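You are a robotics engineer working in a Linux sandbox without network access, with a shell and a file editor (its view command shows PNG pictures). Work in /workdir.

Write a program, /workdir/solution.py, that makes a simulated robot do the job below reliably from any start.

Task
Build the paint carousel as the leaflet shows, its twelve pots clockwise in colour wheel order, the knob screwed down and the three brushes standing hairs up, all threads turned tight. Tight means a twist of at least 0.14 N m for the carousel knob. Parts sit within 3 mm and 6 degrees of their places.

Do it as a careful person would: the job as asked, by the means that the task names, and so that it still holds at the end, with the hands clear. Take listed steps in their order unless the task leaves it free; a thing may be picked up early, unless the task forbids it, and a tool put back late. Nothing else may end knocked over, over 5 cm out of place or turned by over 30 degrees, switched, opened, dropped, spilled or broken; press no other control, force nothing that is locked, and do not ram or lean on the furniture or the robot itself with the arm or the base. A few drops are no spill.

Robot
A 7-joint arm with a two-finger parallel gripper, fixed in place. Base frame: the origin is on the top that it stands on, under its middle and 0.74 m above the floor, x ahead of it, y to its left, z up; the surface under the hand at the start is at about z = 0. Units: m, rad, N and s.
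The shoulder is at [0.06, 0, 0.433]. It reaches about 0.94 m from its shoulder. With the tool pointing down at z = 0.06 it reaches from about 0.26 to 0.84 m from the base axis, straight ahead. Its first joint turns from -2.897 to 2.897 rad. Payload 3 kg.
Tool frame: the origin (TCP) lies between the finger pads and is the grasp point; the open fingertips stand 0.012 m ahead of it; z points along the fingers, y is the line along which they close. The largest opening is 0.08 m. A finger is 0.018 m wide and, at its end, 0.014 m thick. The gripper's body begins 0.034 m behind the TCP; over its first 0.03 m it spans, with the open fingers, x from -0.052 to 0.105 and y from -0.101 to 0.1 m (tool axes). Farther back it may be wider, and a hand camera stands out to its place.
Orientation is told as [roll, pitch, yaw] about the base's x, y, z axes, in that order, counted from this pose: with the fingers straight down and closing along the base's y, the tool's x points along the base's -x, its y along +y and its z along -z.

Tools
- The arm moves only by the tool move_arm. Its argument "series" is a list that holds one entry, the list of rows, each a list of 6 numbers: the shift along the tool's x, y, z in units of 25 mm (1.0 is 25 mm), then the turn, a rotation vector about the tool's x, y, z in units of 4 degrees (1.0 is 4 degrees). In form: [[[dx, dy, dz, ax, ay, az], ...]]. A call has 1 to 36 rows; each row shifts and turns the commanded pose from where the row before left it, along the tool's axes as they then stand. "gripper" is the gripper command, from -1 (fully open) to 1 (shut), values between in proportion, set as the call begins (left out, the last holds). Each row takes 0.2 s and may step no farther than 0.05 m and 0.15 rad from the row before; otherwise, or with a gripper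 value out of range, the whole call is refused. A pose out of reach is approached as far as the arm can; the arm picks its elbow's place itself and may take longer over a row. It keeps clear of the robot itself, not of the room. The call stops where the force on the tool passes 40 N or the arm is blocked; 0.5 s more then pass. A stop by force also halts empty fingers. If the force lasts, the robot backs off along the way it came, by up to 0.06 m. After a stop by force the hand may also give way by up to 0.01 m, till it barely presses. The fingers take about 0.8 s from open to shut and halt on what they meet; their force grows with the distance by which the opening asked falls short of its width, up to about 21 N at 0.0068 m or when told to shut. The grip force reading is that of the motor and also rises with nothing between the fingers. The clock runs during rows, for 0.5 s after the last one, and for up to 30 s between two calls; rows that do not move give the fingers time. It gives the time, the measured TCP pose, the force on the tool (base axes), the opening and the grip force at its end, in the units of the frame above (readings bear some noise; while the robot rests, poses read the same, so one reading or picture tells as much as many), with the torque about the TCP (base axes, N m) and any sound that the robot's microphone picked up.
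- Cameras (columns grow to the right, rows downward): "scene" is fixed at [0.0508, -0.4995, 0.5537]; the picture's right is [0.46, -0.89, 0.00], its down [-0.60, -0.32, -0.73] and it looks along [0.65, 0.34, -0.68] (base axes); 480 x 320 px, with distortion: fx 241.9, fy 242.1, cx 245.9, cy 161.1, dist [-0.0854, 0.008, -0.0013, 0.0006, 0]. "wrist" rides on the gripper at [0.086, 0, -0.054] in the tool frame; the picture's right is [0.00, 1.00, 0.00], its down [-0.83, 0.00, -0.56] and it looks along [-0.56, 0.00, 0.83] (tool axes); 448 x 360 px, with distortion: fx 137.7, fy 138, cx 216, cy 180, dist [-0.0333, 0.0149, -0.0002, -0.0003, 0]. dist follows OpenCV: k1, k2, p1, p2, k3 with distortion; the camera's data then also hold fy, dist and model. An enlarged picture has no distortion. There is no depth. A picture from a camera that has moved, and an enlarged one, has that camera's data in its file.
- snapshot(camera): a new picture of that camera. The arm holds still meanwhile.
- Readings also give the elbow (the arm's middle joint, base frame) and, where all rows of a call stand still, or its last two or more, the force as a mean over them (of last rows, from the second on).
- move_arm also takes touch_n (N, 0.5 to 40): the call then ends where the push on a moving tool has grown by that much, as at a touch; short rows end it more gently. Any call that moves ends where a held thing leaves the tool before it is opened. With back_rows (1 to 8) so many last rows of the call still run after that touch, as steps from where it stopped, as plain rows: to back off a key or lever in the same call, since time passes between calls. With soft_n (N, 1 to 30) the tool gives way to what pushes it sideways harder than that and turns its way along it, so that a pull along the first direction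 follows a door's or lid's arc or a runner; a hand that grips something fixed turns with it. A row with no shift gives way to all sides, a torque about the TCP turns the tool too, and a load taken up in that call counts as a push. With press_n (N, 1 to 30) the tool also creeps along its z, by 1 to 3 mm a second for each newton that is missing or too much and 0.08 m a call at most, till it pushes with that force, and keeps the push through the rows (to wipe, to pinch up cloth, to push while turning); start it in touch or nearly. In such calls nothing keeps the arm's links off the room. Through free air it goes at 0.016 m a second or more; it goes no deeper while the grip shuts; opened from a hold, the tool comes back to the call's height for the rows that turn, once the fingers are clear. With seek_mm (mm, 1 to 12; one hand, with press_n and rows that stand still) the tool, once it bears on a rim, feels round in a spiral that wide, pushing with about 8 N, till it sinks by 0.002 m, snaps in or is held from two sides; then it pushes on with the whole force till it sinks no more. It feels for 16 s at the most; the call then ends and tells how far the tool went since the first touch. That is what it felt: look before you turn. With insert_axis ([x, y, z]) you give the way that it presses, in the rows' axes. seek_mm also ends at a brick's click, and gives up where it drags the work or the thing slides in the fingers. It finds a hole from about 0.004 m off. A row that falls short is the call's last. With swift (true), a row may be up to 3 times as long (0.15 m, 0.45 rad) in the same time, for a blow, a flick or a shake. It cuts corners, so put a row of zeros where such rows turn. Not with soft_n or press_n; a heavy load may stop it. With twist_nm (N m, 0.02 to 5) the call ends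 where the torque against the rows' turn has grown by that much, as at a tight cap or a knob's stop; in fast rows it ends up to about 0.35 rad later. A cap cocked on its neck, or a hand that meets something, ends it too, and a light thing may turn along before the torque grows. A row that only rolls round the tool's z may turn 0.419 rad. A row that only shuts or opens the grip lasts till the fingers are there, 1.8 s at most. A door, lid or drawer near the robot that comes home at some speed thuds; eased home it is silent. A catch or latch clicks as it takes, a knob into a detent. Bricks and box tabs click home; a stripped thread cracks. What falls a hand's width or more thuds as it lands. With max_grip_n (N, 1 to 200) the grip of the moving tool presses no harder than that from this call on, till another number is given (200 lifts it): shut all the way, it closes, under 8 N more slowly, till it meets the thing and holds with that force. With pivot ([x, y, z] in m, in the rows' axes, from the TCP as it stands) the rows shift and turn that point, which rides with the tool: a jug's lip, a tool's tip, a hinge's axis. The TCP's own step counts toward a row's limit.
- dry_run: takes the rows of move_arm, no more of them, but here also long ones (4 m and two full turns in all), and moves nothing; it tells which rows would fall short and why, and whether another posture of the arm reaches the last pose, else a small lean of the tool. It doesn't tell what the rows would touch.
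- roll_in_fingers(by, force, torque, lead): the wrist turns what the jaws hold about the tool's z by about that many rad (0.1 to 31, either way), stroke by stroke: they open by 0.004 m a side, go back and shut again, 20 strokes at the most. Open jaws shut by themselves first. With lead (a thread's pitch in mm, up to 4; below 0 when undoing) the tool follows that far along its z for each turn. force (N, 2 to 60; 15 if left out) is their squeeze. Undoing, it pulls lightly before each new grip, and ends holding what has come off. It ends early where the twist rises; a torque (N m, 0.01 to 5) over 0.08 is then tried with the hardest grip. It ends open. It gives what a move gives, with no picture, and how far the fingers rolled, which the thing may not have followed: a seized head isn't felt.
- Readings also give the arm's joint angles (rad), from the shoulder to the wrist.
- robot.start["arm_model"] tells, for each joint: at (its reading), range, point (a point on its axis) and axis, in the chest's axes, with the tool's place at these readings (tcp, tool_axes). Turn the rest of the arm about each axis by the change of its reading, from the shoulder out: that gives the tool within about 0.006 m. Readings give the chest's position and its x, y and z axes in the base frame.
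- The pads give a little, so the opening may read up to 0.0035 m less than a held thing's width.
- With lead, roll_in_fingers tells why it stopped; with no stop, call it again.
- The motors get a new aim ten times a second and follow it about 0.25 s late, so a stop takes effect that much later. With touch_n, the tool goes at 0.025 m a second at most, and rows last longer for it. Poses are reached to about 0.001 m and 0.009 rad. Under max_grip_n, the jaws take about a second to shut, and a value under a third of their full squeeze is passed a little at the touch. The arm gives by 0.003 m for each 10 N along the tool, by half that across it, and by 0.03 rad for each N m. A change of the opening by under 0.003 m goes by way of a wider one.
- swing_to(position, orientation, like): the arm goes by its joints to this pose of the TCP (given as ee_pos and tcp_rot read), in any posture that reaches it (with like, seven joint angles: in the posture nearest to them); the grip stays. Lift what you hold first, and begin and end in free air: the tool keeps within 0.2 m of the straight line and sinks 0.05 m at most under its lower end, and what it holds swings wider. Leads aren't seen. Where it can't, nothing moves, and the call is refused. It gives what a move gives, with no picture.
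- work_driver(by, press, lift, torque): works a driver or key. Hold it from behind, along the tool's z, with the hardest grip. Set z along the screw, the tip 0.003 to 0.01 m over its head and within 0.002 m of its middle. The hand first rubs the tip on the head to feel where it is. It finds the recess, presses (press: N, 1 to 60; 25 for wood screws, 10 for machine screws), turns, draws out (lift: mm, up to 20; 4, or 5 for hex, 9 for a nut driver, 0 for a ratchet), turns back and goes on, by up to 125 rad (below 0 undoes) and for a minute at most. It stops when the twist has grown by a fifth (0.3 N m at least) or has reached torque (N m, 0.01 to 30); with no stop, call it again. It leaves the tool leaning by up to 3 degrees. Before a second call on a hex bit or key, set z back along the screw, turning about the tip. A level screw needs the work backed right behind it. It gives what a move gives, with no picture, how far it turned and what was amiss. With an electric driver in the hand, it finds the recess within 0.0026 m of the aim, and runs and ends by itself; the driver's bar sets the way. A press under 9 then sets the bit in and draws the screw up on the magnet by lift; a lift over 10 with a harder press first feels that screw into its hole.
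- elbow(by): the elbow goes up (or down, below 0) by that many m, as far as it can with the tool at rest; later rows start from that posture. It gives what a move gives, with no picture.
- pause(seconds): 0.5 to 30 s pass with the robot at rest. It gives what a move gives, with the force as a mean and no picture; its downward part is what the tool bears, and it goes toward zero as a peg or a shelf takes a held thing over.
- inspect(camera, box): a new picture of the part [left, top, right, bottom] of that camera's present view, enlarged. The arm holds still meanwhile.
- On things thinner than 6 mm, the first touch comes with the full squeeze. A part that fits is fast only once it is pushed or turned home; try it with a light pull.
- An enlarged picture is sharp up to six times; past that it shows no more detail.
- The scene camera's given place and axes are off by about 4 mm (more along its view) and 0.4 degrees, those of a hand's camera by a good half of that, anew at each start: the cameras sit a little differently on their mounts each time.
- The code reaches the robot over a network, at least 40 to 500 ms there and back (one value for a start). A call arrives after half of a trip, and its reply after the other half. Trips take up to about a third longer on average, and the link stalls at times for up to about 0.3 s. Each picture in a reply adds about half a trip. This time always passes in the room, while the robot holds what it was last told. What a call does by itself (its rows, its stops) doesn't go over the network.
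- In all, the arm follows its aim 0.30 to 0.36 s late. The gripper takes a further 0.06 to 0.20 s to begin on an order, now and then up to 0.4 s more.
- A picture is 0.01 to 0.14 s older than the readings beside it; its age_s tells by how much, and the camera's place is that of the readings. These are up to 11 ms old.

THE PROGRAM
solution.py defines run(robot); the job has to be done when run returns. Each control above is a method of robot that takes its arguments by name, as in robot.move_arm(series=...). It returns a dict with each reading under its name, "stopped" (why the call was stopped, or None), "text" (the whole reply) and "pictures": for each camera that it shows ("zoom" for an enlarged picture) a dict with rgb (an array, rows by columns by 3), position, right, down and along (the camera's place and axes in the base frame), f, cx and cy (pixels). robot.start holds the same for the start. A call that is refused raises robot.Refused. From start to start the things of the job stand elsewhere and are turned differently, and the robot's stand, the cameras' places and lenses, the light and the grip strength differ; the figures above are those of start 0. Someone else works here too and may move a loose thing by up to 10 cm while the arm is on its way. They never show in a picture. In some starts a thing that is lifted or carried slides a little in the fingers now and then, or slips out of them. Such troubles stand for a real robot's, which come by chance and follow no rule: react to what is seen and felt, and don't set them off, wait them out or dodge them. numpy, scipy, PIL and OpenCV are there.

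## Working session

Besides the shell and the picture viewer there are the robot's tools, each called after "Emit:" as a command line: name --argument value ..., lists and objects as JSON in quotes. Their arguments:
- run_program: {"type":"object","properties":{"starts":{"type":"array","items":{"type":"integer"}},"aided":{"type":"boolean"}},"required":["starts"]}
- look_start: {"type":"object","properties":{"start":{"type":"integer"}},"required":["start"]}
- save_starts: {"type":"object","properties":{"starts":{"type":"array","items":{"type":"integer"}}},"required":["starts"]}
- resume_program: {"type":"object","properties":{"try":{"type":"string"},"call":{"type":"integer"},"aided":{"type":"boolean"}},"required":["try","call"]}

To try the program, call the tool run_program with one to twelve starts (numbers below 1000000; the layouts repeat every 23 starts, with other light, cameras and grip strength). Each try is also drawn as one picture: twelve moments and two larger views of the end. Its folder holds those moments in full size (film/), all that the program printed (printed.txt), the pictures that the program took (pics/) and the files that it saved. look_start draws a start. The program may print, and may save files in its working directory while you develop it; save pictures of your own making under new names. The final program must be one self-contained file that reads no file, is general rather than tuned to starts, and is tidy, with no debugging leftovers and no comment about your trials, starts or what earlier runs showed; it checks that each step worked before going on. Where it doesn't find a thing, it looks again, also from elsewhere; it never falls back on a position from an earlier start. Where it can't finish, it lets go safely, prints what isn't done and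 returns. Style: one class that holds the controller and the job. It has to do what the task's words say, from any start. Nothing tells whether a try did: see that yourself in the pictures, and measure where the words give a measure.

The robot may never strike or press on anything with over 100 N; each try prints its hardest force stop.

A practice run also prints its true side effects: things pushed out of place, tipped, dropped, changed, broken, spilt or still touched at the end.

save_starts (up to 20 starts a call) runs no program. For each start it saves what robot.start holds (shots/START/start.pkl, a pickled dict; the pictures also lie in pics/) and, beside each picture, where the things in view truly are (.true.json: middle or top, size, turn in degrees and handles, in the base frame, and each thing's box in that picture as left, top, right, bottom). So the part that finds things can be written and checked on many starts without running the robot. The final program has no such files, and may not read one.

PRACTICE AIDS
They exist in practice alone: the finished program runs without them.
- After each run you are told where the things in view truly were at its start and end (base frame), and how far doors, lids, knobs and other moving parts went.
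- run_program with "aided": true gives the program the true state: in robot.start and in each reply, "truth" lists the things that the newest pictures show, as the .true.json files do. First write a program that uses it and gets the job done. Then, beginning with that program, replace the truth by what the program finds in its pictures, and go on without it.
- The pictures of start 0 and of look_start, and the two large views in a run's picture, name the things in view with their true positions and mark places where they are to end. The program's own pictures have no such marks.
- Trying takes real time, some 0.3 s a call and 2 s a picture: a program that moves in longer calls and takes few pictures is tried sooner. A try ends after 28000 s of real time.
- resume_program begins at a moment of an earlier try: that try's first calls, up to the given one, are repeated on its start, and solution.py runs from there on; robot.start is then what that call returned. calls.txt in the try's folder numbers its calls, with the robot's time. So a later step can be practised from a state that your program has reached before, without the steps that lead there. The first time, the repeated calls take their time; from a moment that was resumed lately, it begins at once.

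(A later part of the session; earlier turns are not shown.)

```bash
cd /workdir; cat src/45_search.py src/50_move.py
```

```text
    # ------------------------------------------------------------ looking for parts

    def survey(self, radius=.35):
        """Sweeps the camera over the table from high up."""
        def station(side):
            return np.r_[WAIST + radius * heading(side), .5, side, .08]

        self.follow(self.within_reach(self.line(self.pose, np.r_[self.tcp[:2], .44, self.pose[3:]]))[0])
        views = []
        for direction in (-1, 1):
            side = 0 if direction < 0 else .45
            while abs(side) < 1.9:
                if self.walls:
                    try:
                        self.travel(station(side))
                    except RuntimeError:
                        break
                elif not self.follow(self.arc(self.pose, station(side), .04)):
                    break
                for box in ([0, 0, 448, 360], [122, 0, 310, 151], [142, 118, 290, 237]):
                    views.append(self.make_view(self.robot.inspect(camera="wrist", box=box)["pictures"]["zoom"]))
                green = is_table(views[-3].rgb[60:225])
                if (green[:, 250:] if direction > 0 else green[:, :182]).mean() < .04:
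                    break
                side += direction * .45
        return views

    def find_all(self, views):
        """Finds the rack and all parts as they stand before the work begins."""
        self.rack = None
        for part in self.parts.values():
            part.state, part.xy = "lost", None
        self.find_rack(views)
        parts = [part for part in self.parts.values() if part.kind != "brush"]
        for large in (True, False):
            group = [part for part in parts if (part.shape.radius > .027) == large]
            for name, xy in self.find_parts(views, group).items():
                guess = changed(self.parts[name], xy=xy)
                self.adopt(self.parts[name], name != "foot" and self.sharpen(views, guess) or guess)

    def get_bearings(self, attempt):
        """Maps the table, calibrates the camera, and maps it again with the calibrated camera."""
        views = self.survey((.35, .42)[attempt % 2])
        self.map_room(views)
        self.find_all(views)
        if "lost" in (self.foot.state, self.parts["block"].state) or not self.rack:
            raise RuntimeError("the foot, the brush block or the rack was not found")
        self.calibrate()
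        self.map_room(views)
        self.fit_leaflet(views)
        self.find_all(views)
        if self.foot.state == "loose":
            self.foot.state = "mounted"

    def sits(self, part, xy, z, tolerance=.0025):
        """Looks at a place from the side, if need be from two; True if the part stands there."""
        form, turn = part.shape, self.pose[3] - bearing(self.pose)
        tolerance = .012 if part.kind == "brush" else tolerance
        for turn in (None, turn + (1.5 if turn < .8 else -1.5)):
            self.look_down(xy, z + form.height + .15 + form.radius / 2, 0, .12, turn)
            view = self.snap(np.r_[xy, z + form.face[1]], form.radius + .025)
            found = self.locate([view], [changed(part, xy=xy, z=z, tilt=0.)], tolerance + .004, part.kind == "brush")
            if found and np.linalg.norm(found.xy - xy) < tolerance:
                return True
        return False

    def floors(self, part, xy):
        """The heights at which a part may rest at a place."""
        away = np.linalg.norm(xy - self.foot.xy)
        if self.parts["turntable"].state == "mounted" and away < SHAPES["turntable"].radius:
            return [POCKETS.rim, POCKETS.floor]
        if away < self.foot.shape.radius:
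            return [.012, .018]
        return [0.] if part.kind == "brush" else sorted({0., part.shape.rest})

    def examine(self, part, xy):
        """Looks at a patch of a part's colour from above and from the side; True if it is that part."""
        form, floors, views = part.shape, self.floors(part, xy), []
        level, size = floors[0] + min(form.radius, form.height / 2), max(form.radius, form.height * .6) + .025
        for back, lean in ((0, .35), (.11, 0)):
            self.look_down(xy, level + .12 + size, lean, back)
            views.append(self.snap(np.r_[xy, level], size))
            self.hide_others(views[-1], part)
            if not back:
                blobs = self.blobs(views, changed(part, xy=xy), level, (xy - size, xy + size), .001)
                if not blobs:
                    return False
                xy = blobs[0].xy
        facings = blobs[0].angle + np.arange(24) * np.pi / 12
        if part.kind == "brush":
            stances = [(tilt, facing) for tilt in (1.57, 1.4, 1.25, 1.1) for facing in facings[::12]]
            shift = (form.height - HANDLE.length) / 2
        else:
            stances, shift = [(0., 0.)] + [(np.pi / 2, facing) for facing in facings if form.height > form.radius], 0
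            stances += [(np.pi, 0.)] * (part.kind == "knob")
        found = self.locate(views, [changed(part, xy=xy + shift * np.sin(tilt) * heading(facing), z=z, tilt=tilt,
                                            facing=facing) for tilt, facing in stances for z in floors], .012, True)
        if found:
            if form.printed and not found.tilt and self.face_is_blank(views[0], found):
                found.tilt = np.pi
            self.adopt(part, found)
        return bool(found)

    def face_is_blank(self, view, part):
        radius, height = part.shape.face
        face = np.vstack([circle([*part.xy, part.z + height], radius * share, np.arange(60) * np.pi / 30)
                          for share in np.linspace(.35, .8, 8)])
        shades = cv2.remap(view.rgb.sum(2), np.float32(self.project(view, face))[None], None, cv2.INTER_LINEAR)
        return np.mean(np.abs(np.log(shades / np.median(shades))) > .2) < .03

    def find(self, part):
        """Looks for a lost part: where it may have settled, round its last place, then all over the table."""
        near = part.home if part.xy is None else part.xy
        for xy, z, state in self.berths(part) if near is not None else ():
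            if np.linalg.norm(xy - near) < .03 and self.sits(part, xy, z):
                self.adopt(part, changed(part, xy=xy, z=z, tilt=0.))
                part.state = state
                return
        for attempt in range(2 * (near is None), 4):
            if attempt < 2:
                self.look_down(near, .33, .35 * (1 - attempt), .12 * attempt, (None, 2.5)[attempt])
                views = [self.snap(), self.snap(np.r_[near, 0], .17)]
            else:
                views = self.survey((.35, .45)[attempt - 2])
            if part.kind == "brush":
                self.find_rack(views)
                if part.state != "lost":
                    return
            for view in views:
                self.hide_others(view, part)
            for blob in self.blobs(views, part, min(part.shape.radius, .02), self.bounds)[:4]:
                if self.examine(part, blob.xy):
                    return
        raise RuntimeError(f"the {part.name} is nowhere to be seen")

    def berths(self, part):
        """The holes and pegs that a part can drop into or onto: (xy, z, the state it then has)."""
        places = [] if part.home is None else [(part.home, part.shape.rest, "loose")]
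        if part.kind == "brush" and self.holes is not None:
            places += [(xy, BRUSH_HOLES.floor, "mounted") for xy in self.holes]
        elif part.kind == "pot" and self.pockets is not None:
            places.append((self.pockets[list(WHEEL).index(part.name)], POCKETS.floor, "mounted"))
        elif part.kind in SEATS and part.kind != "knob":
            places.append((self.foot.xy, SEATS[part.kind], "mounted"))
        return places

    # ------------------------------------------------------------ moving

    def read(self, reading):
        """Takes in the robot's reply; notices when the held part has left the hand."""
        self.reading = reading
        self.tcp, self.joints = np.array(reading["ee_pos"]), np.array(reading["joint angles"])
        self.axes = Rotation.from_euler("xyz", reading["tcp_rot"]).as_matrix() @ TOOL_DOWN
        about = bearing(self.tcp) - self.joints[4] - self.joints[6]
        yaw = about + wrap(np.arctan2(-self.axes[0, 1], self.axes[1, 1]) - about)
        self.pose = np.r_[self.tcp, yaw, np.arctan2(self.axes[2, 0], -self.axes[2, 2])]
        self.opening = reading["gripper_width"]
        if self.held and self.opening < max(self.held.shape.grip[0], .005):
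            part, self.held = self.held, None
            part.state, part.xy, part.z, part.tilt = "lost", self.tcp[:2], 0., 0.
            raise RuntimeError(f"the {part.name} slipped out of the fingers")
        return reading

    def follow(self, poses, **options):
        """Runs the tool through the poses; False if it was stopped."""
        poses = np.vstack([self.line(start, end, .045) for start, end in zip([self.pose, *poses], poses)])
        for first in range(0, len(poses), 35):
            rows, place, axes = [], self.tcp, self.axes
            for pose in poses[first:first + 35]:
                goal = tool_axes(pose[3], pose[4])
                turn = Rotation.from_matrix(axes.T @ goal).as_rotvec(degrees=True)
                rows.append([float(n) for n in (*((pose[:3] - place) @ axes / .025), *(turn / 4))])
                place, axes = pose[:3], goal
            if self.read(self.robot.move_arm(series=[rows + [[0.] * 6]], **options))["stopped"]:
                return False
            if np.linalg.norm(self.tcp - place) > .012:
                return False
        return True

    @staticmethod
    def line(start, end, step=.025):
        """Poses on the straight way from start (left out) to end."""
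        count = max(np.linalg.norm(end[:3] - start[:3]) / step, np.linalg.norm(end[3:] - start[3:]) / .12, 1)
        return np.linspace(start, end, int(np.ceil(count)) + 1)[1:]

    @staticmethod
    def arc(start, end, step=.025, bulge=0.):
        """Poses on a way that curves round the arm's base, bulging outward by so much."""
        polar = [np.r_[np.linalg.norm(pose[:2] - WAIST), bearing(pose), pose[2:]] for pose in (start, end)]
        change = polar[1] - polar[0]
        length = np.linalg.norm([abs(change[0]) + 3 * abs(bulge), change[1] * max(polar[0][0], polar[1][0]),
                                 change[2]])
        count = int(np.ceil(max(length / step, np.linalg.norm(change[3:]) / .11, 1)))
        way = np.linspace(*polar, count + 1)[1:]
        way[:, 0] += bulge * np.sin(np.linspace(0, np.pi, count + 1)[1:])
        return np.c_[WAIST + way[:, :1] * heading(way[:, 1]), way[:, 2:]]

    def go(self, pose):
        if not self.follow(self.line(self.pose, pose)):
            raise RuntimeError("the arm was held up")

    def feel(self, pose, step=.005, force=4.):
        """Moves slowly and stops at a touch; False if there was one."""
        return self.follow(self.line(self.pose, pose, step), touch_n=force)

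    def settle(self, pose):
        """Takes out the arm's small errors at a pose."""
        for _ in range(2):
            if np.linalg.norm(self.tcp - pose[:3]) > .0008:
                self.follow(self.line(self.pose, pose))

    def seek(self):
        """Presses the held part down and feels round till it sinks."""
        self.read(self.robot.move_arm(series=[[[0.] * 6] * 3], press_n=7, seek_mm=3,
                                      insert_axis=(-self.axes[2]).tolist()))

    def set_jaws(self, opening):
        """Opens the jaws to a width; 0 shuts them hard."""
        command = float(np.clip(1 - 2 * opening / JAW_SPAN, -1, 1))
        self.read(self.robot.move_arm(series=[[[0.] * 6] * 3], gripper=command))

    def swing(self, pose, joints):
        """Goes to a pose in the given posture, by the joints, if that way is clear."""
        way = np.linspace(self.joints, joints, 16)
        tcp, tool, _, _ = self.forward(way)
        if self.hand_gaps(tcp, tool, self.opening, self.load()).min() < .02 or self.arm_gaps(way).min() < .01:
            return False
        turn = Rotation.from_matrix(tool_axes(pose[3], pose[4]) @ TOOL_DOWN).as_euler("xyz")
        try:
            reading = self.robot.swing_to(position=pose[:3].tolist(), orientation=turn.tolist(),
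                                          like=joints.tolist())
        except self.robot.Refused:
            return False
        self.read(self.robot.pause(seconds=.5))
        return not reading["stopped"]

    def within_reach(self, poses):
        """As inverse, after shifting the poses that it misses toward the middle of the arm's range."""
        def solve(poses):
            joints, reached = self.inverse(poses)
            return joints, reached & (self.arm_gaps(joints)[:, :len(STAND_COLUMNS)].min(1) > .01)

        poses = poses.copy()
        joints, reached = solve(poses)
        step = .012 * heading(bearing(poses)) * np.sign(.55 - np.linalg.norm(poses[:, :2] - WAIST, axis=1))[:, None]
        for count in range(1, 12):
            missed = np.flatnonzero(~reached)
            if len(missed):
                shifted = poses[missed] + np.c_[count * step[missed], np.zeros((len(missed), 3))]
                postures, better = solve(shifted)
                poses[missed[better]], joints[missed[better]], reached[missed] = shifted[better], postures[better], better
        return poses, joints, reached

    def plan_travel(self, goal):
        """The lowest safe way to a pose: the legs up, across and down, and the posture after the second."""
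        load, start = self.load(), self.pose
        local = np.vstack([HAND, finger_points(self.opening)] + ([] if load is None else [load]))
        hang = max(-(local @ tool_axes(0., pose[4]).T)[:, 2].min() for pose in (start, goal))
        far = np.linalg.norm(goal[:2] - start[:2]) > .02 or np.abs(goal[3:] - start[3:]).max() > .1
        levels = np.arange(.075 + hang if far else min(start[2], goal[2]), .56, .025)

        def roomy(gaps, margin):
            return np.all(gaps >= np.minimum(gaps[[0, -1]].min(0) - .002, margin))

        for margin, bulge in ((.025, 0), (.025, -.06), (.025, .06), (.02, -.15), (.008, 0)):
            for level in levels:
                ends = [np.r_[pose[:2], max(level, pose[2]), pose[3:]] for pose in (start, goal)]
                legs = [self.line(start, ends[0]), self.arc(*ends, bulge=bulge), self.line(ends[1], goal)]
                across = slice(len(legs[0]) - 1, -len(legs[2]))
                if not roomy(self.pose_gaps(np.vstack(legs)[across], self.opening, load), margin):
                    continue
                way, joints, reached = self.within_reach(np.vstack(legs))
                if not reached[across.start + 3 if margin < .01 else 0:].all():
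                    continue
                gaps = np.c_[self.pose_gaps(way, self.opening, load), self.arm_gaps(joints)]
                between = np.vstack([start] + [self.line(*pair, .02) for pair in zip([start, *way], [*way, goal])])
                if (gaps[across][-1].min() > MIN_GAP and roomy(gaps[across], margin) and roomy(gaps, margin / 3)
                        and roomy(self.pose_gaps(between, self.opening, load), margin / 4)):
                    return np.split(way, [across.start + 1, across.stop]), joints[across][-1]
        raise RuntimeError("there is no clear way for the arm")

    def travel(self, goal):
        """Goes up, across and down to a pose."""
        (up, across, down), posture = self.plan_travel(goal)
        if up[-1, 2] > self.tcp[2] + .002 and not self.follow(up):
            raise RuntimeError("the arm was held up")
        arrived = self.follow(across)
        if self.reading["stopped"] and np.linalg.norm(self.reading["ft_force"]) > 10:
            raise RuntimeError("the arm met something on its way")
        arrived &= np.abs(self.pose[3:] - goal[3:]).max() < .04
        if not arrived or np.abs(self.joints - posture).max() > .45:
            if not self.swing(across[-1], posture) and not arrived:
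                raise RuntimeError("the arm cannot get there")
        if np.linalg.norm(self.tcp - goal[:3]) > .002 and not self.follow(down):
            raise RuntimeError("the arm was held up")

    def look_down(self, xy, height, lean=.35, back=0., turn=None):
        """Puts the camera over a place, or back from it, at this height or as near to that as is safe."""
        side = bearing(xy)
        turns = np.arange(-1.75, 3.4, .25)
        wish = self.pose[3] - bearing(self.pose) if turn is None else turn
        yaws = side + turns[np.argsort(np.abs(turns - wish))][:None if turn is None else 5]
        inward = heading(side) * np.sign(.55 - np.linalg.norm(xy - WAIST))
        options = sorted(((rise, shift) for rise in np.arange(0, .55 - height, .04) for shift in (0, .04, .08, .12)),
                         key=lambda option: option[0] + 2 * option[1])
        for rise, shift in options:
            camera = np.c_[xy + shift * inward - back * heading(yaws), height + rise + 0 * yaws]
            poses = np.c_[camera - tool_axes(yaws, lean) @ CAMERA, yaws, lean + 0 * yaws]
            ahead = np.arctan2(np.sum((xy - camera[:, :2]) * heading(yaws), 1), min(height - .04, .15) + rise)
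            poses = poses[(ahead + lean < .8) & (self.pose_gaps(poses, self.opening, self.load()).min(1) > .025)]
            if len(poses):
                joints, reached = self.inverse(poses)
                poses = poses[reached & (joints[:, 5] > .1) & (self.arm_gaps(joints).min(1) > .025)]
            if len(poses):
                self.travel(poses[0])
                return
        raise RuntimeError("the camera cannot get a view from above")

    # ------------------------------------------------------------ planning grips

    def way_out(self, pose, opening, load, lift, skip):
        """Poses that lead from a pose up into free air: a lift, maybe a step aside, then up."""
        local = np.vstack([HAND, finger_points(opening)] + ([] if load is None else [load]))
        clear = max(.068 - (local @ tool_axes(0., pose[4]).T)[:, 2].min(), pose[2] + lift + .03)
        asides = [np.zeros(2)] + [distance * heading(pose[3] + k * np.pi / 4)
                                  for distance in (.02, .045, .08, .12) for k in (4, 0, 3, 5, 1, 7, 2, 6)]
        best = None
        for aside in asides:
            for rise in (lift, lift + .02)[:1 + aside.any()]:
                corners = [pose + np.r_[0, 0, rise, 0, 0], pose + np.r_[aside, rise, 0, 0],
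                           np.r_[pose[:2] + aside, clear, pose[3:]]]
                above = np.r_[corners[2][:2], max(clear, .26), pose[3:]]
                way = np.vstack([corners[:1], self.line(corners[0], corners[1], .012),
                                 self.line(corners[1], above, .018)])
                gap = self.pose_gaps(way, opening, load, skip).min()
                if gap > MIN_GAP and (best is None or gap > best[0] + .002):
                    best = gap, corners if aside.any() else corners[2:]
            if best and best[0] > min(.008, self.pose_gaps(pose[None], opening, None, skip).min() - .002):
                break

    def plan_reach(self, part, hold, xy, z):
        """The best way for the hand to take a part from a place, or to leave it there; None if there is none."""
        form, skip, side = part.shape, [part.name], bearing(xy)
        opening, load = self.jaw_opening(part) + 2 * abs(hold.sweep), self.load_points(part, hold)
        turns = np.arange(-1.85, 3.5, np.radians(5)) if hold.yaw is None else .8 + wrap(hold.yaw - side - .8)
        poses = grip_poses(form, hold, xy, z, side + turns)
        if abs(poses[0, 4]) > 1.65:
            return None
        gaps = self.pose_gaps(poses, opening, skip=skip)
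        poses, gaps = poses[gaps.min(1) > MIN_GAP], gaps[gaps.min(1) > MIN_GAP]
        if not len(poses):
            return None
        joints, reached = self.inverse(poses)
        gaps = np.c_[gaps, self.arm_gaps(joints).min(1)]
        slack = np.minimum(joints - self.model["range"][:, 0], self.model["range"][:, 1] - joints).min(1)
        costs = ((np.maximum(.018 - gaps, 0) / .01)**2).sum(1) + np.maximum(.35 - slack, 0) * 3
        costs += .05 * np.abs(poses[:, 3] - side - self.pose[3] + bearing(self.pose)) + .1 * np.abs(joints[:, 4])
        usable = np.flatnonzero(reached & (gaps.min(1) > MIN_GAP))
        on_post = z > .02 and np.linalg.norm(xy - self.foot.xy) < .025
        lift = POST.top + .012 - z if on_post else max(form.free, .02 * (z > .02))
        clear = max(lift, (load @ tool_axes(0., poses[0, 4]).T)[:, 2].max() + .017)
        for k in usable[np.argsort(costs[usable])][:12]:
            full = self.way_out(poses[k], 2 * form.grip[0], load, lift, skip)
            empty = full and self.way_out(poses[k], opening, None, clear, skip)
            if (empty and self.leads_up(full, 2 * form.grip[0], load, skip)
                    and self.leads_up(empty, opening, None, skip)):
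                return Record(pose=poses[k], opening=opening, full=full, empty=empty, hold=hold, xy=xy, z=z,
                              cost=costs[k])
        return None

    def leads_up(self, corners, opening, load, skip):
        """Whether the arm can follow a way out, and go on from its end to a travelling height."""
        onward = self.line(corners[-1], np.r_[corners[-1][:2], max(corners[-1][2], .27), corners[-1][3:]])
        way, joints, reached = self.within_reach(np.vstack([*corners, onward]))
        return (reached.all() and np.allclose(way[:len(corners)], corners) and self.arm_gaps(joints).min() > MIN_GAP
                and self.pose_gaps(way[len(corners):], opening, load, skip).min() > MIN_GAP)

    @staticmethod
    def jaw_opening(part):
        return 2 * part.shape.grip[0] + (.012 if part.kind == "pot" else .016)

    def holds(self, part, leans):
        """The grips on a part as it stands or lies, best first, high enough for the fingertips."""
        form, floor = part.shape, part.z * (part.z > .02)
        options = [(lean, 0., None, 0.) for lean in leans]
        if part.tilt:
            options = [(lean, sign * part.tilt, None if part.tilt == np.pi else part.facing + np.pi * (sign < 0), 0.)
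                       for sign in (1, -1) for lean in (.85, .72, .45, .25, 0, -.25, -.45, -.55)]
            options.sort(key=lambda option: abs(option[0] - option[1]))
        elif part.z == 0 and form.radius < .02:
            spare = (JAW_SPAN - self.jaw_opening(part)) / 2
            options += [(lean, 0., None, sweep) for lean in leans for sweep in (spare, -spare)]
        for lean, tilt, yaw, sweep in options:
            turn, shift = stance(form, np.zeros(2), part.z, tilt)
            point = np.array([0, 0, form.grip[1] if np.cos(tilt) > -.5 else form.height - form.grip[1]])
            height = (shift + turn @ point)[2] - floor
            thin = height < .008
            tip = .012 * np.cos(lean) + .0095 * abs(np.sin(lean)) + (.0008 if thin else .0025)
            rise = max(tip - height, .004 * (abs(tilt) == np.pi / 2))
            if sweep and abs(lean) > .4:
                rise = max(rise, form.height - form.grip[1] + .002)
            hold = Record(offset=point + rise * turn[2], lean=lean - tilt, tilt=tilt, yaw=yaw, sweep=sweep)
            x, _, z = self.load_points(part, hold).T
            meets_palm = ((z < -.0335) & (x > -.054) & (x < .0205)).any()
            seen_end_on = part.kind == "brush" and .9 < hold.lean < 1.15
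            if not (meets_palm or seen_end_on) and (not thin or abs(lean) < (.5 if tilt else .1)):
                yield hold

    def plan_drop(self, part, hold, xy, z, tilt=0.):
        """The way to leave a part at a place, let go as low as the hand can take it; or None."""
        hold = changed(hold, tilt=tilt, yaw=None, sweep=0.)
        tips = (finger_points(0) @ tool_axes(0., hold.lean + tilt).T)[:, 2].min()
        lowest = max(z, .001 - tips - grip_poses(part.shape, hold, xy, 0, 0)[0, 2])
        highest = POST.shoulder - .008 if z > .02 and part.kind in SEATS else .01 * (z == 0)
        for height in np.arange(lowest, max(highest, lowest + .001), .004):
            plan = self.plan_reach(part, hold, xy, height)
            if plan:
                plan.cost += (height - z) * (60 if z else 300)
                return plan
        return None

    def plan_rest(self, part, hold, spots):
        """The way to leave a part at one of these spots: standing if it can be done, else lying."""
        tilts = (np.pi / 2, -np.pi / 2)
        tilts = tilts + (1.2, -1.2) if part.kind == "brush" else (0., .2, -.2, .35, -.35) + tilts
        for tilt in tilts:
            for xy in spots:
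                plan = self.plan_drop(part, hold, xy, 0, tilt)
                if plan:
                    plan.cost += 6 * abs(tilt)
                    return plan
        return None

    def plan_move(self, part, leans, plan_leaving):
        """The way to take a part with the grip that also suits its leaving; or None."""
        best = None
        for rank, hold in enumerate(self.holds(part, leans)):
            handicap = 6 + .03 * rank if hold.sweep else .4 * rank
            if best and best[0] < handicap:
                break
            take = self.plan_reach(part, hold, part.xy, part.z)
            leave = take and (best is None or take.cost + handicap < best[0]) and plan_leaving(hold)
            if leave and (best is None or take.cost + leave.cost + handicap < best[0]):
                best = take.cost + leave.cost + handicap, take

    def free_spots(self, part, near):
        """Places on the table with room for a part and the hand, best first."""
        grid = np.stack(np.meshgrid(*[np.arange(a, b, .02) for a, b in zip(*self.bounds)]), -1).reshape(-1, 2)
        radius, reach = max(part.shape.radius, part.shape.height / 2), np.linalg.norm(grid - WAIST, axis=1)
        grid = grid[self.open_ground(grid) & self.on_table(grid, radius + .06) & (reach > .3) & (reach < .72)
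                    & (np.linalg.norm(grid - self.foot.xy, axis=1) > .21 + radius)]
        column = np.stack([np.c_[grid, np.full(len(grid), z)] for z in (.012, .08)], 1)
        room = self.gaps(column, radius + .06, [part.name]).min(1) + .06
        cost = np.linalg.norm(grid - near, axis=1) - 6 * room
        spots = []
        for xy in grid[np.argsort(cost)][:150]:
            if all(np.linalg.norm(xy - other) > .06 for other in spots):
                spots.append(xy)
        return spots[:6]
```

```bash
cd /workdir; cat src/60_job.py; cat dev/tail.py; cat dev/lg.sh; cat dev/off.py; cat dev/ed.py
```

```text
    # ------------------------------------------------------------ handling parts

    def take(self, part, leans, plan_leaving):
        """Picks a part up with a grip that suits its leaving; False if there is none."""
        form = part.shape
        for attempt in range(5):
            plan = self.plan_move(part, leans, plan_leaving)
            if plan is None:
                return False
            self.set_jaws(plan.opening)
            self.travel(plan.empty[-1])
            if attempt < 2 and self.follow_moves():
                continue
            facing = part.facing
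            self.measure_part(part)
            yaw = plan.pose[3] + (plan.hold.yaw is not None) * wrap(part.facing - facing)
            pose = grip_poses(form, plan.hold, part.xy, part.z, yaw)[0]
            if self.pose_gaps(pose[None], plan.opening, skip=[part.name]).min() > .002:
                break
        else:
            raise RuntimeError(f"the {part.name} does not keep still")
        shift = pose - plan.pose
        self.settle(plan.empty[-1] + shift)
        self.way_back = [corner + shift for corner in plan.empty]
        for corner in [*self.way_back[-2::-1], pose]:
            if not self.feel(corner, .01) and np.linalg.norm(self.tcp - corner[:3]) > .002:
                raise RuntimeError(f"the hand touched something on its way to the {part.name}")
        self.settle(pose)
        self.grip(part)
        turn, origin = stance(form, part.xy, part.z, plan.hold.tilt, self.pose[3])
        self.hold = changed(plan.hold, offset=(self.tcp - origin) @ turn * [1, 0, 1],
                            lean=self.pose[4] - plan.hold.tilt, sweep=0., outline=None)
        self.held, part.state, part.handled = part, "held", True
        self.way_back = [corner + shift for corner in plan.full]
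        if part.kind != "brush":
            self.learn_hold(True)
        self.follow(self.line(self.pose, pose + [0, 0, form.free, 0, 0], .006))
        self.back_out()
        if part.kind == "brush":
            self.learn_hold(False)
        return True

    def grip(self, part):
        """Shuts the jaws hard, and makes sure by their opening that they have the part."""
        self.set_jaws(0)
        if abs(self.opening + .0007 - 2 * part.shape.grip[0]) > .003:
            part.state = "lost"
            self.set_jaws(self.jaw_opening(part))
            raise RuntimeError(f"the jaws missed the {part.name}")

    def back_out(self):
        """Leaves a tight place by the corners that were noted on the way in."""
        while self.way_back:
            if self.way_back[0][2] > self.tcp[2] - .003:
                self.go(self.way_back[0])
            self.way_back.pop(0)

    def pose_for(self, xy, z, yaw):
        """The pose that has the held part's lowest point at this place."""
        return grip_poses(self.held.shape, self.hold, xy, z, yaw)[0]

    def underside(self):
        return self.tcp[2] - self.pose_for(self.tcp[:2], 0, 0)[2]

    def bring(self, plan_leaving):
        """Carries the held part over the place where it is to be left; returns the plan for that."""
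        for _ in range(4):
            plan = plan_leaving(self.hold)
            if plan is None:
                raise RuntimeError(f"the hand cannot leave the {self.held.name} as it now holds it")
            self.travel(plan.full[-1])
            if not self.measure_hold():
                break
        self.hold.tilt, self.way_back = plan.hold.tilt, list(plan.full)
        for corner in plan.full[-2::-1]:
            self.feel(corner)
        return plan

    def insert(self, plan, rim, depth):
        """Lowers the held part past a rim that may catch it."""
        firm, yaw = self.held.kind in SEATS, plan.pose[3]
        for attempt in range(6):
            aim = plan.xy + .0012 * (attempt > 1 and not firm) * heading(yaw + attempt * 2.1)
            for z in (rim + .012, rim + .005):
                if not self.feel(self.pose_for(aim, z, yaw)) and self.underside() > rim + .014:
                    raise RuntimeError(f"something is in the way of the {self.held.name}")
            if self.measure_hold():
                continue
            self.feel(self.pose_for(aim, rim - depth - .001, yaw), .002)
            if self.underside() > rim - depth + .0012 and not self.measure_hold() and firm:
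                self.seek()
            if self.underside() < rim - depth + .0012:
                return
        raise RuntimeError(f"the {self.held.name} does not go in")

    def lower(self, z, seated):
        """Lowers the held part straight down to a height; if it is to be seated there, till it bears."""
        def step_to(height):
            return self.pose + np.r_[.00015 * np.array(self.reading["ft_force"][:2]), height - self.underside(), 0, 0]

        on_post, stalls = self.held.kind in SEATS and z > .02, 0
        for _ in range(14):
            before = self.underside()
            if before < z + .005 or self.feel(step_to(z + .004 * seated), force=6. + 3 * stalls * on_post):
                break
            if on_post and abs(self.underside() - POST.shoulder) < .005:
                self.seek()
            elif self.underside() > before - .003:
                stalls += 1
                if stalls > 1 + 2 * on_post:
                    break
        if self.underside() > z + .007:
            self.measure_hold()
        if self.underside() > z + .007:
            raise RuntimeError(f"the {self.held.name} is held up on its way down")
        for _ in range(3 * seated):
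            before = self.underside()
            self.feel(step_to(z - .002), .0015, 3.)
            if not z + .0008 < self.underside() < before - .0005:
                break

    def release(self, plan, z, state):
        """Lets the held part go where it is, and leaves it."""
        part, self.held = self.held, None
        part.xy, part.z, part.tilt, part.state = plan.xy, z, 0., state
        shift = np.r_[self.tcp[:2] - plan.pose[:2], 0, self.pose[3:] - plan.pose[3:]]
        self.way_back = [corner + shift for corner in plan.empty]
        self.set_jaws(self.jaw_opening(part))
        self.follow(self.line(self.pose, self.pose + [0, 0, .012 * (len(plan.empty) == 1), 0, 0], .006))
        self.back_out()

    def put_down(self, spots):
        """Leaves the held part on the table at the first of these spots that the hand can use."""
        part = self.held
        plan = self.bring(lambda hold: self.plan_rest(part, hold, spots))
        self.lower(plan.z, plan.z < .001)
        self.release(plan, 0., "loose")
        if abs(plan.hold.tilt) > 1 or not self.sits(part, part.xy, 0., .008):
            part.state = "lost"

    def move_aside(self, part):
        """Carries a part to an open place on the table, and sets it upright as far as the hand can."""
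        spots = self.free_spots(part, part.xy)
        if not self.take(part, UPRIGHT, lambda hold: self.plan_rest(part, hold, spots[:3])):
            raise RuntimeError(f"the hand cannot get at the {part.name}")
        self.put_down(spots)

    # ------------------------------------------------------------ the job

    def make_room(self):
        """Moves away the parts that the turntable would land on, cover or hem in."""
        def in_the_way(part):
            away = np.linalg.norm(part.xy - self.foot.xy)
            if not .14 + part.shape.face[0] < away < .25:
                return away < .25
            self.reserved = [(*self.foot.xy, .128, SEATS["turntable"], .08)]
            plan = self.plan_move(part, UPRIGHT, lambda hold: Record(cost=0))
            self.reserved = []
            return plan is None or plan.cost > 5

        for _ in range(8):
            self.measure_post()
            crowding = [part for part in self.parts.values()
                        if part.state == "loose" and part.kind not in ("turntable", "brush") and in_the_way(part)]
            if not crowding:
                return
            self.move_aside(max(crowding, key=lambda part: part.shape.face[1]))
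        raise RuntimeError("there is no room for the turntable")

    def hardest_hole(self, brush):
        """The empty hole of the block that would be hardest to fill once the others are."""
        def cost(xy):
            self.reserved = [(*other, .006, BRUSH_HOLES.floor, BRUSH_HOLES.floor + brush.shape.height)
                             for other in self.holes if other is not xy]
            plans = [self.plan_drop(brush, hold, xy, BRUSH_HOLES.floor) for hold in self.holds(brush, UPRIGHT[:5])]
            self.reserved = []
            return min((plan.cost + 3 * rank for rank, plan in enumerate(plans) if plan), default=np.inf)

        return max(self.holes, key=cost)

    def place_for(self, part):
        """Measures where a part belongs: xy, the height of its underside there, and the rim that it must pass."""
        if part.kind == "pot":
            if self.pockets is None:
                self.read_wheel()
            return self.pockets[list(WHEEL).index(part.name)], POCKETS.floor, POCKETS.rim
        if part.kind == "brush":
            self.read_block()
            return self.hardest_hole(part), BRUSH_HOLES.floor, BRUSH_HOLES.rim
        if part.kind == "turntable":
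            self.make_room()
        elif part.kind in ("washer", "sleeve"):
            self.measure_post()
        return self.foot.xy, SEATS[part.kind], POST.top

    def mount(self, part):
        """Puts a part in its place; one that stands or lies awkwardly is first set up in the open."""
        def plan_leaving(hold):
            return self.plan_drop(part, hold, xy, seat) if part.kind != "knob" or abs(hold.lean) < .06 else None

        xy, seat, rim = self.place_for(part)
        if part.tilt > 1 and part.shape.printed or not self.take(part, part.shape.leans, plan_leaving):
            self.move_aside(part)
            return
        plan = self.bring(plan_leaving)
        self.insert(plan, rim, .003 if part.kind == "knob" else .0055)
        if part.kind == "knob":
            self.held, part.state, part.xy, part.z, part.tilt = None, "mounted", xy, seat, 0.
            self.screw_down(part)
            return
        self.lower(plan.z, plan.z < seat + .001)
        self.release(plan, seat, "mounted")
        if part.kind == "pot":
            self.read_wheel()
        elif not self.sits(part, xy, seat):
            part.state = "lost"
        if part.state != "mounted":
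            raise RuntimeError(f"the {part.name} does not sit in its place")

    def screw_down(self, knob):
        """Lets the knob settle on the post, runs it down its thread and turns it tight."""
        self.set_jaws(self.jaw_opening(knob))
        self.settle(np.r_[knob.xy, self.pose[2:]])
        for _ in range(6):
            height = self.tcp[2]
            reading = self.read(self.robot.roll_in_fingers(by=15, force=30, torque=.19, lead=POST.lead_mm))
            if reading["stopped"] or self.tcp[2] > height - .001:
                break
        self.tighten(knob)

    def tighten(self, knob):
        """Turns the knob on in small steps with the hardest grip, until the wrist feels that it is tight."""
        pose = np.r_[self.foot.xy, knob.z + knob.shape.grip[1] + .001, bearing(self.foot.xy) + .5, 0]
        self.set_jaws(self.jaw_opening(knob))
        self.back_out()
        self.way_back = [pose + [0, 0, .05, 0, 0]]
        self.travel(self.way_back[0])
        self.feel(pose)
        self.grip(knob)
        twists = [0., 0.]
        while len(twists) < 30 and self.twist < POST.tight + .06:
            twists.append(self.read(self.robot.move_arm(series=[[[0, 0, 0, 0, 0, .4]]]))["ft_torque"][2])
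            self.twist = max(self.twist, np.mean(twists[-3:]))
        self.set_jaws(self.jaw_opening(knob))
        self.back_out()
        if not self.sits(knob, knob.xy, knob.z):
            self.twist = 0.
            raise RuntimeError("the knob is not down on the block")

    def undone(self):
        """The parts whose steps are still to be done, in the leaflet's order."""
        return [part for part in self.parts.values()
                if part.state != "mounted" or part.kind == "knob" and self.twist < POST.tight + .01]

    def step(self, part):
        """Does the next thing that a part needs."""
        part.tries += 1
        if part.kind == "foot":
            self.get_bearings(part.tries)
        elif part.state == "lost":
            part.sought = True
            self.find(part)
            part.sought = False
        elif part.state == "loose":
            self.mount(part)
        else:
            self.tighten(part)

    def recover(self):
        """After a setback: backs out, frees the hand and measures the carousel afresh."""
        self.back_out()
        if self.held:
            self.put_down(self.free_spots(self.held, self.tcp[:2]))
        if self.foot.state == "mounted":
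            self.measure_post()
        if self.parts["turntable"].state == "mounted":
            self.read_wheel()

    def let_go(self):
        """Sets down whatever is still held right where it is, and lifts the hand clear."""
        part, self.held, self.way_back = self.held, None, []
        if part:
            self.feel(np.r_[self.tcp[:2], .015, self.pose[3:]])
            part.state, part.xy = "lost", self.tcp[:2]
            self.set_jaws(self.jaw_opening(part))
        self.feel(np.r_[self.tcp[:2], max(self.tcp[2], .33), self.pose[3:]], force=10.)

    def build(self):
        """Works through the leaflet, going back to any step that has come undone."""
        setbacks = 0
        while self.undone() and self.undone()[0].tries < MAX_TRIES and setbacks < MAX_TRIES:
            try:
                if setbacks > 2:
                    self.let_go()
                if setbacks:
                    self.recover()
                setbacks, undone = 0, self.undone()
                self.step(next((part for part in undone if part.state == "lost" and not part.sought), undone[0]))
                if not self.undone():
                    self.read_wheel()
            except (RuntimeError, self.robot.Refused) as error:
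                print(f"Setback: {error}")
                setbacks += 1
        self.let_go()
        names = ", ".join(part.name for part in self.undone())
        print(f"Not done: {names}." if names else f"The carousel is built; the knob took {self.twist:.2f} N m.")


def run(robot):
    CarouselBuilder(robot).build()


# ================================================================ DEV ONLY
import pickle, time, traceback, base64, sys, os, zlib
STATE = None
DEVOPT = {}
#STATE_HERE
np.set_printoptions(precision=4, suppress=True, linewidth=220)
LOG = open("log.txt", "w")
DEPTH = [0]


def log(*a):
    LOG.write("  " * DEPTH[0] + " ".join(str(x) for x in a) + "\n"); LOG.flush()


def short(x):
    if isinstance(x, Record):
        if hasattr(x, "name"): return x.name + ("" if not hasattr(x, "score") else "@%s z%.4f t%.2f f%.2f s%.2f" % (x.xy, x.z, x.tilt, x.facing, x.score))
        if hasattr(x, "rgb"): return "view"
        if hasattr(x, "pose"): return "plan(%s cost %.2f z %.3f tilt %.2f n%d/%d)" % (x.pose, x.cost, x.z, x.hold.tilt, len(x.full), len(x.empty))
        if hasattr(x, "offset"): return "hold(%s %.3f)" % (x.offset, x.lean)
        return "rec"
    if callable(x): return "fn"
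    if isinstance(x, (list, tuple)) and len(x) > 4: return "[%d]" % len(x)
    if isinstance(x, (list, tuple)): return "[" + ",".join(short(y) for y in x[:8]) + "]"
    if isinstance(x, dict): return "{" + ",".join(k + ":" + short(v) for k, v in x.items()) + "}"
    if isinstance(x, np.ndarray): return str(x) if x.size < 14 and x.dtype != object else "arr%s" % (x.shape,)
    if isinstance(x, (float, np.floating)): return "%.4f" % x
    return str(x)


class Spy:
    def __init__(self, robot):
        self._r, self.n, self.start, self.Refused, self.truth = robot, DEVOPT.get("call", 0), robot.start, robot.Refused, {}
        self.keep(robot.start)

    def keep(self, r):
        t = r.get("truth")
        if t:
            for th in (t["things"] if isinstance(t, dict) else t):
                self.truth[th["name"]] = (self.n, th)

    def __getattr__(self, name):
        f = getattr(self._r, name)

        def call(**k):
            self.n += 1
            r = f(**k)
            self.keep(r)
            a = {q: v for q, v in k.items() if q != "series"}
            if name == "inspect": log("#%d inspect" % self.n, a["box"])
            else:
                log("#%d %s t=%.0f rows=%s" % (self.n, name, r["t"], len(k["series"][0]) if "series" in k else ""), short(a) if name != "swing_to" else "", r["ee_pos"], "F", r.get("mean force", r["ft_force"]), "T", r["ft_torque"], "w", r["gripper_width"], r["finger_force"],
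                    "STOP " + r["stopped"][:60] if r["stopped"] else "", {q: v for q, v in r.items() if q not in ("t", "ee_pos", "tcp_rot", "ft_force", "mean force", "ft_torque", "gripper_width", "finger_force", "joint angles", "elbow", "chest position", "chest axes", "stopped", "text", "pictures", "truth") and "joints allow" not in q} or "",
                    *[l for l in r["text"].split("\n") if "sound" in l or "heard" in l])
            return r
        return call


NAMES = {"foot": "carousel foot", "washer": "bronze washer", "turntable": "pot turntable", "sleeve": "spacer sleeve", "block": "brush block", "knob": "carousel knob"}
QUIET = set("sight_post holds leads_up standing undone outline_in slide_onto fit_part hide_others floors berths plan_rest free_spots back_out grip fit_turned search_hold within_reach plan_travel colour_share edge_score plan_drop sharpen set_post view_held forward inverse obstacles gaps hand_gaps pose_gaps arm_gaps load_points load make_view balance hide eye project chart on_table open_ground edges read follow line arc go feel settle set_jaws way_out plan_reach jaw_opening usual_hold pose_for underside loose hide_tall hide_part snap fit".split())


def wrapm(name, f):
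    def g(self, *a, **k):
        if name in ("step",):
            d = {q: v for q, v in self.__dict__.items() if q not in ("robot", "reading", "views")}
            pickle.dump(d, open("state_%04d.pkl" % self.robot.n, "wb"))
        log(">", name, *[short(x) + (" " + x.state if name == "step" else "") for x in a], *["%s=%s" % (q, short(v)) for q, v in k.items()])
        DEPTH[0] += 1; t = time.process_time()
        try:
            r = f(self, *a, **k)
        except Exception as e:
            DEPTH[0] -= 1
            log("! %s %r" % (name, e)); raise
        DEPTH[0] -= 1
        t = time.process_time() - t
        extra = ""
        if name in ("measure_hold", "learn_hold"): extra = short(self.hold)
        if name == "measure_post": extra = short(self.foot.xy)
        if name == "calibrate": extra = short(self.lens)
        if name == "read_wheel": extra = "p0 %s centre %s" % (self.pockets[0], self.pockets.mean(0))
        if name == "read_block": extra = short(self.holes)
        if name == "tighten": extra = "twist %.3f" % self.twist
        if name == "find_all": extra = "lost " + short([p.name for p in self.parts.values() if p.state == "lost"])
        part = a[1][0] if name == "locate" else self.foot if name == "measure_post" else self.held if name in ("measure_hold", "learn_hold") else None
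        if part is not None:
            th = self.robot.truth.get(NAMES.get(part.name, part.name + " paint pot"))
            if th:
                extra += " TRUE@%d %s" % (th[0], {q: v for q, v in th[1].items() if q not in ("name", "box")})
                if name in ("measure_hold", "learn_hold"):
                    extra += " EST %s" % (self.tcp - self.axes @ tool_axes(0., self.hold.lean).T @ (self.hold.offset - [0, 0, part.shape.solids[-1][2] / 2]))
        if part is not None and part.kind == "brush":
            extra += " TRUE " + str([(n, th["centre"], th["tilt"]) for k, (n, th) in self.robot.truth.items() if "brush" in k and "block" not in k and "rack" not in k and n > self.robot.n - 3])
        if r is not None or extra or t > 1.5: log("<", name, short(r) if r is not None else "", extra, "cpu %.1f" % t if t > 1.5 else "")
        return r
    return g


def devfit(self, views, outlines, place, guess, *a, **k):
    x, support = _fit(self, views, outlines, place, guess, *a, **k)
    who = sys._getframe(1).f_code.co_name
    log("fit", who, short(x), "support %.2f" % support)
    if len(views) == 1:
        turn, shift = place(x)
        im = np.clip(views[0].rgb, 0, 255).astype("uint8")
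        im[views[0].clear == 0] //= 2
        im = cv2.resize(im, None, fx=1.5, fy=1.5, interpolation=cv2.INTER_CUBIC)
        for p in (self.project(views[0], outlines[0][0] @ turn.T + shift) + .5) * 1.5 - .5:
            if np.abs(p).max() < 3000: cv2.circle(im, tuple(int(round(v * 16)) for v in p), 16, (255, 0, 255), -1, cv2.LINE_AA, 4)
        cv2.putText(im, "%.2f" % support, (4, 40), 0, .6, (255, 255, 0), 1)
        fn = "f%04d_%s.jpg" % (self.robot.n, who)
        if support >= BEST.get(fn, -1):
            BEST[fn] = support
            cv2.imwrite(fn, im[..., ::-1])
    return x, support


BEST = {}
_fit = CarouselBuilder.fit
CarouselBuilder.fit = devfit
for _n, _f in list(vars(CarouselBuilder).items()):
    if callable(_f) and not _n.startswith("_") and _n not in QUIET and not isinstance(_f, staticmethod):
        setattr(CarouselBuilder, _n, wrapm(_n, _f))


def run(robot):
    spy = Spy(robot)
    try:
        if STATE:
            c = CarouselBuilder.__new__(CarouselBuilder)
            c.__dict__.update(pickle.loads(zlib.decompress(base64.b64decode(STATE))))
            for p in c.parts.values(): p.shape = SHAPES[p.kind]
            c.robot = spy; c.read(spy.start)
        else:
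            c = CarouselBuilder(spy)
        DEVOPT.get("pre", lambda c: None)(c)
        c.build()
    except Exception:
        log(traceback.format_exc()); print(traceback.format_exc()[-120:])
    log("cpu total %.0f" % time.process_time())
#!/bin/sh
# lg.sh RUN [from-pattern] : condensed log
grep -v "inspect\|find_parts\|> travel\|> plan_move\|> locate\|> fetch\|> look_down\|< fetch\|< step\|< thread_on\|> refresh\|> measure_hold\|> learn_hold\|^  File\|^    [a-z~]" $(ls -d runs/$1* | sort | head -1)/log.txt | sed 's/^ *//; s/move_arm //; s/T \[[^]]*\] //; s/.size.: \[[^]]*\], //; s/stopped in row/row/; s/: the force on the tool changed.*/ touch/' | awk -v p="$2" 'p==""||index($0,p){f=1} f' | cut -c1-${3:-190}
import sys,glob,json,pickle,numpy as np,cv2
sys.path.insert(0,'/workdir/dev')
import sol
from sol import *
from m import mont
from types import SimpleNamespace as NS
np.set_printoptions(precision=4,suppress=True,linewidth=200)
def pic(f):
    j=json.load(open(f[:-4]+'.json')); j['rgb']=cv2.imread(f)[...,::-1].copy(); return j
def fresh(s):
    st=pickle.load(open(f'/workdir/shots/{s}/start.pkl','rb')); return sol.CarouselBuilder(NS(start=st))
def state(f):
    c=CarouselBuilder.__new__(CarouselBuilder); c.__dict__.update(pickle.load(open(f,'rb')))
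    for p in c.parts.values(): p.shape=SHAPES[p.kind]
    return c
def zooms(run): return sorted(glob.glob(sorted(glob.glob(f'/workdir/runs/{run}*'),key=len)[0]+'/pics/*zoom.png'),key=lambda f:int(f.split('/')[-1].split('_')[0]))
import re
def shots(run):
    d=sorted(glob.glob(f'/workdir/runs/{run}*'),key=len)[0]
    return dict(zip([int(m) for m in re.findall(r'#(\d+) inspect',open(d+'/log.txt',errors='ignore').read())],zooms(run)))
def state_at(run,n):
    d=sorted(glob.glob(f'/workdir/runs/{run}*'),key=len)[0]
    return state([f for f in sorted(glob.glob(d+'/state_[0-9]*.pkl')) if int(f[-8:-4])<=n][-1])
import glob
def rep(old,new,count=1):
    hits=[(p,open(p).read()) for p in sorted(glob.glob('/workdir/src/*.py'))]
    hits=[(p,s) for p,s in hits if old in s]
    assert len(hits)==1 and hits[0][1].count(old)==count,(len(hits),[h[1].count(old) for h in hits],old)
    open(hits[0][0],'w').write(hits[0][1].replace(old,new))
def setdef(name,text):
    """replace a method (4-space indent) or function by name"""
    import re
    for p in sorted(glob.glob('/workdir/src/*.py')):
        s=open(p).read()
        m=re.search(r'^( *)(@staticmethod\n *)?def %s\(.*\n((\1 +.*)?\n)*'%name,s,re.M)
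        if m:
            body=m.group(0); tail=body[len(body.rstrip('\n')):]
            open(p,'w').write(s[:m.start()]+(text.strip('\n')+tail if text else '')+s[m.end():]); return
    raise KeyError(name)
def after(name,text):
    import re
    for p in sorted(glob.glob('/workdir/src/*.py')):
        s=open(p).read()
        m=re.search(r'^( *)(@staticmethod\n *)?def %s\(.*\n((\1 +.*)?\n)*'%name,s,re.M)
        if m:
            e=m.start()+len(m.group(0).rstrip('\n'))
            open(p,'w').write(s[:e]+('\n\n' if m.group(1) else '\n\n\n')+text.strip('\n')+s[e:]); return
    raise KeyError(name)
```

```bash
cd /workdir; ls runs | tail -14; echo; grep -a -n "Setback\|^! step\|^> step" runs/036_start118/log.txt | head -60; echo; sh dev/lg.sh 036_start118 "> step red" 200 | head -70
```

```text
035_start43
035_start45
036_start115
036_start116
036_start118
036_start119
036_start121
036_start122
036_start126
036_start127
036_start129
036_start131
036_start132
036_start134


> step red loose
> mount red
> place_for red
> read_wheel
#197 t=305 rows=5 {} [0.3224, 0.4069, 0.2198] F [0.4, -0.3, 0.1] w 0.0519 0.1  
#198 t=306 rows=2 {} [0.3215, 0.4045, 0.2194] F [0.6, 0.7, 0.1] w 0.0519 0.1  
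fit read_wheel [ 0.3815  0.3884 -0.1044] support 0.56
< read_wheel  p0 [0.481 0.378] centre [0.3815 0.3884] 
< place_for [[0.481 0.378],0.0310,0.0400]  
> take red [14] fn
< plan_move plan([ 0.6053  0.1158  0.038  -0.4191  0.12  ] cost 2.11 z 0.000 tilt 0.00 n3/3)  
#200 t=309 rows=3 {gripper:-0.1500} [0.3215, 0.4045, 0.2194] F [-0.09, 0.18, 0.1] w 0.0459 0.1  
#201 t=310 rows=3 {} [0.3205, 0.4032, 0.2645] F [-0.4, -0.7, -1.0] w 0.0459 0.1  
#202 t=317 rows=32 {} [0.57, 0.0415, 0.267] F [0.3, 0.0, 0.4] w 0.0459 0.1  
> swing [ 0.5727  0.0427  0.2645 -0.4191  0.12  ] [0.0692 0.1997 0.0005 2.2625 0.0792 0.7868 0.4297]
#203 swing_to t=319 rows=  [0.5729, 0.0426, 0.2649] F [0.6, 0.4, -0.3] w 0.0459 0.1  
#204 pause t=320 rows= {seconds:0.5000} [0.5728, 0.0426, 0.2648] F [-0.05, -0.06, -0.07] w 0.0459 0.1  
< swing True  
#205 t=323 rows=8 {} [0.5735, 0.0447, 0.0923] F [0.1, 0.5, -0.3] w 0.0459 0.1  
> follow_moves
#207 t=324 rows=2 {} [0.5726, 0.0436, 0.1146] F [0.8, -0.4, -0.1] w 0.0459 0.1  
#208 t=327 rows=8 {} [0.4804, -0.0397, 0.2192] F [-0.5, -0.1, 0.3] w 0.0459 0.1  
fit fit_part [ 0.      0.0005 -0.      0.     -0.     -0.    ] support 0.14
< locate   TRUE@209 {'centre': [0.373, 0.123, 0.01], 'yaw': 120.0, 'tilt': 0, 'foot_top_z': [0.0, 0.02]} 
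< follow_moves True  
< plan_move plan([ 0.6053  0.1158  0.038  -0.4191  0.12  ] cost 1.99 z 0.000 tilt 0.00 n3/3)  
#210 t=329 rows=3 {gripper:-0.1500} [0.4805, -0.0396, 0.2191] F [0.09, 0.09, -0.13] w 0.0459 0.1  
#211 t=331 rows=8 {} [0.5745, 0.0423, 0.1159] F [-0.1, -0.4, 0.5] w 0.0459 0.0  
#212 t=332 rows=2 {} [0.5745, 0.0415, 0.0926] F [-0.9, 0.0, 0.0] w 0.0459 0.1  
> follow_moves
#214 t=334 rows=2 {} [0.5719, 0.0412, 0.1137] F [-0.4, -0.2, -0.1] w 0.0459 0.1  
#215 t=336 rows=8 {} [0.4781, -0.0338, 0.2205] F [-0.5, 0.5, 0.1] w 0.0459 0.0  
#216 t=337 rows=2 {} [0.4795, -0.0362, 0.2203] F [-0.3, 0.3, 0.1] w 0.0459 0.0  
fit fit_part [-0.0021 -0.0002 -0.     -0.     -0.      0.    ] support 0.14
< locate   TRUE@217 {'centre': [0.373, 0.123, 0.01], 'yaw': 120.0, 'tilt': 0, 'foot_top_z': [0.0, 0.02]} 
< follow_moves True  
< plan_move plan([ 0.6053  0.1158  0.038  -0.4191  0.12  ] cost 1.99 z 0.000 tilt 0.00 n3/3)  
#218 t=339 rows=3 {gripper:-0.1500} [0.4795, -0.0361, 0.2203] F [0.0, -0.03, -0.25] w 0.0459 0.1  
#219 t=342 rows=8 {} [0.5747, 0.0455, 0.1118] F [-0.7, -0.4, 0.6] w 0.0459 0.1  
#220 t=343 rows=2 {} [0.574, 0.0418, 0.0929] F [-0.4, -0.3, -0.3] w 0.0459 0.0  
> measure_part red
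fit fit_part [-0.0002 -0.0004  0.     -0.      0.     -0.    ] support 0.88
< locate red@[0.6051 0.1154] z0.0000 t0.00 f0.79 s0.88  TRUE@221 {'centre': [0.604, 0.117, 0.023], 'yaw': -26.0, 'tilt': 0, 'foot_top_z': [0.0, 0.046]} 
#222 t=344 rows=2 {} [0.5717, 0.0414, 0.0939] F [0.4, 0.1, -0.6] w 0.0459 0.1  
#223 t=346 rows=2 {} [0.5726, 0.0422, 0.0932] F [0.9, -0.7, 0.4] w 0.0459 0.1  
#224 t=348 rows=5 {touch_n:4.0000} [0.5722, 0.042, 0.065] F [0.8, 0.3, -0.8] w 0.0459 0.0  
#225 t=352 rows=10 {touch_n:4.0000} [0.606, 0.1142, 0.0625] F [0.5, 0.5, -0.2] w 0.0459 0.0  
#226 t=354 rows=4 {touch_n:4.0000} [0.6052, 0.1152, 0.0381] F [0.6, 0.5, -0.3] w 0.0459 0.2  
#227 t=356 rows=3 {gripper:1.0000} [0.6054, 0.1152, 0.0382] F [0.0, -0.03, 0.06] w 0.0 20.3  
#228 t=358 rows=3 {gripper:-0.1500} [0.6054, 0.1152, 0.0382] F [0.07, -0.05, -0.1] w 0.046 0.1  
! take RuntimeError('the jaws missed the red')
! mount RuntimeError('the jaws missed the red')
! step RuntimeError('the jaws missed the red')
> recover
#229 t=359 rows=2 {} [0.6049, 0.1139, 0.0627] F [-1.0, 0.6, 0.0] w 0.046 0.0  
#230 t=361 rows=5 {} [0.5699, 0.0439, 0.0637] F [-0.7, 0.3, -0.9] w 0.046 0.0  
#231 t=362 rows=3 {} [0.5736, 0.0427, 0.093] F [0.4, -0.4, -0.1] w 0.046 0.0  
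> measure_post
#232 t=364 rows=8 {} [0.5735, 0.0405, 0.2647] F [-0.2, -0.6, 0.3] w 0.046 0.1  
#233 t=369 rows=18 {} [0.4371, 0.4098, 0.2653] F [0.3, 0.6, 0.7] w 0.046 0.1  
#234 t=370 rows=3 {} [0.4399, 0.413, 0.2197] F [-0.2, -0.2, -0.8] w 0.046 0.0  
> follow_moves
< follow_moves False  
fit sight_post [0.3815 0.3883] support 0.97
< measure_post  [0.3815 0.3883] TRUE@236 {'centre': [0.381, 0.389, 0.074], 'yaw': -161.0, 'tilt': 0, 'foot_top_z': [0.0, 0.147]} 
> read_wheel
#237 t=372 rows=2 {} [0.4402, 0.4112, 0.2201] F [-0.4, 0.2, -0.2] w 0.046 0.0  
fit read_wheel [ 0.3819  0.3879 -0.104 ] support 0.57
< read_wheel  p0 [0.4814 0.3775] centre [0.3819 0.3879] 
> step red lost
```

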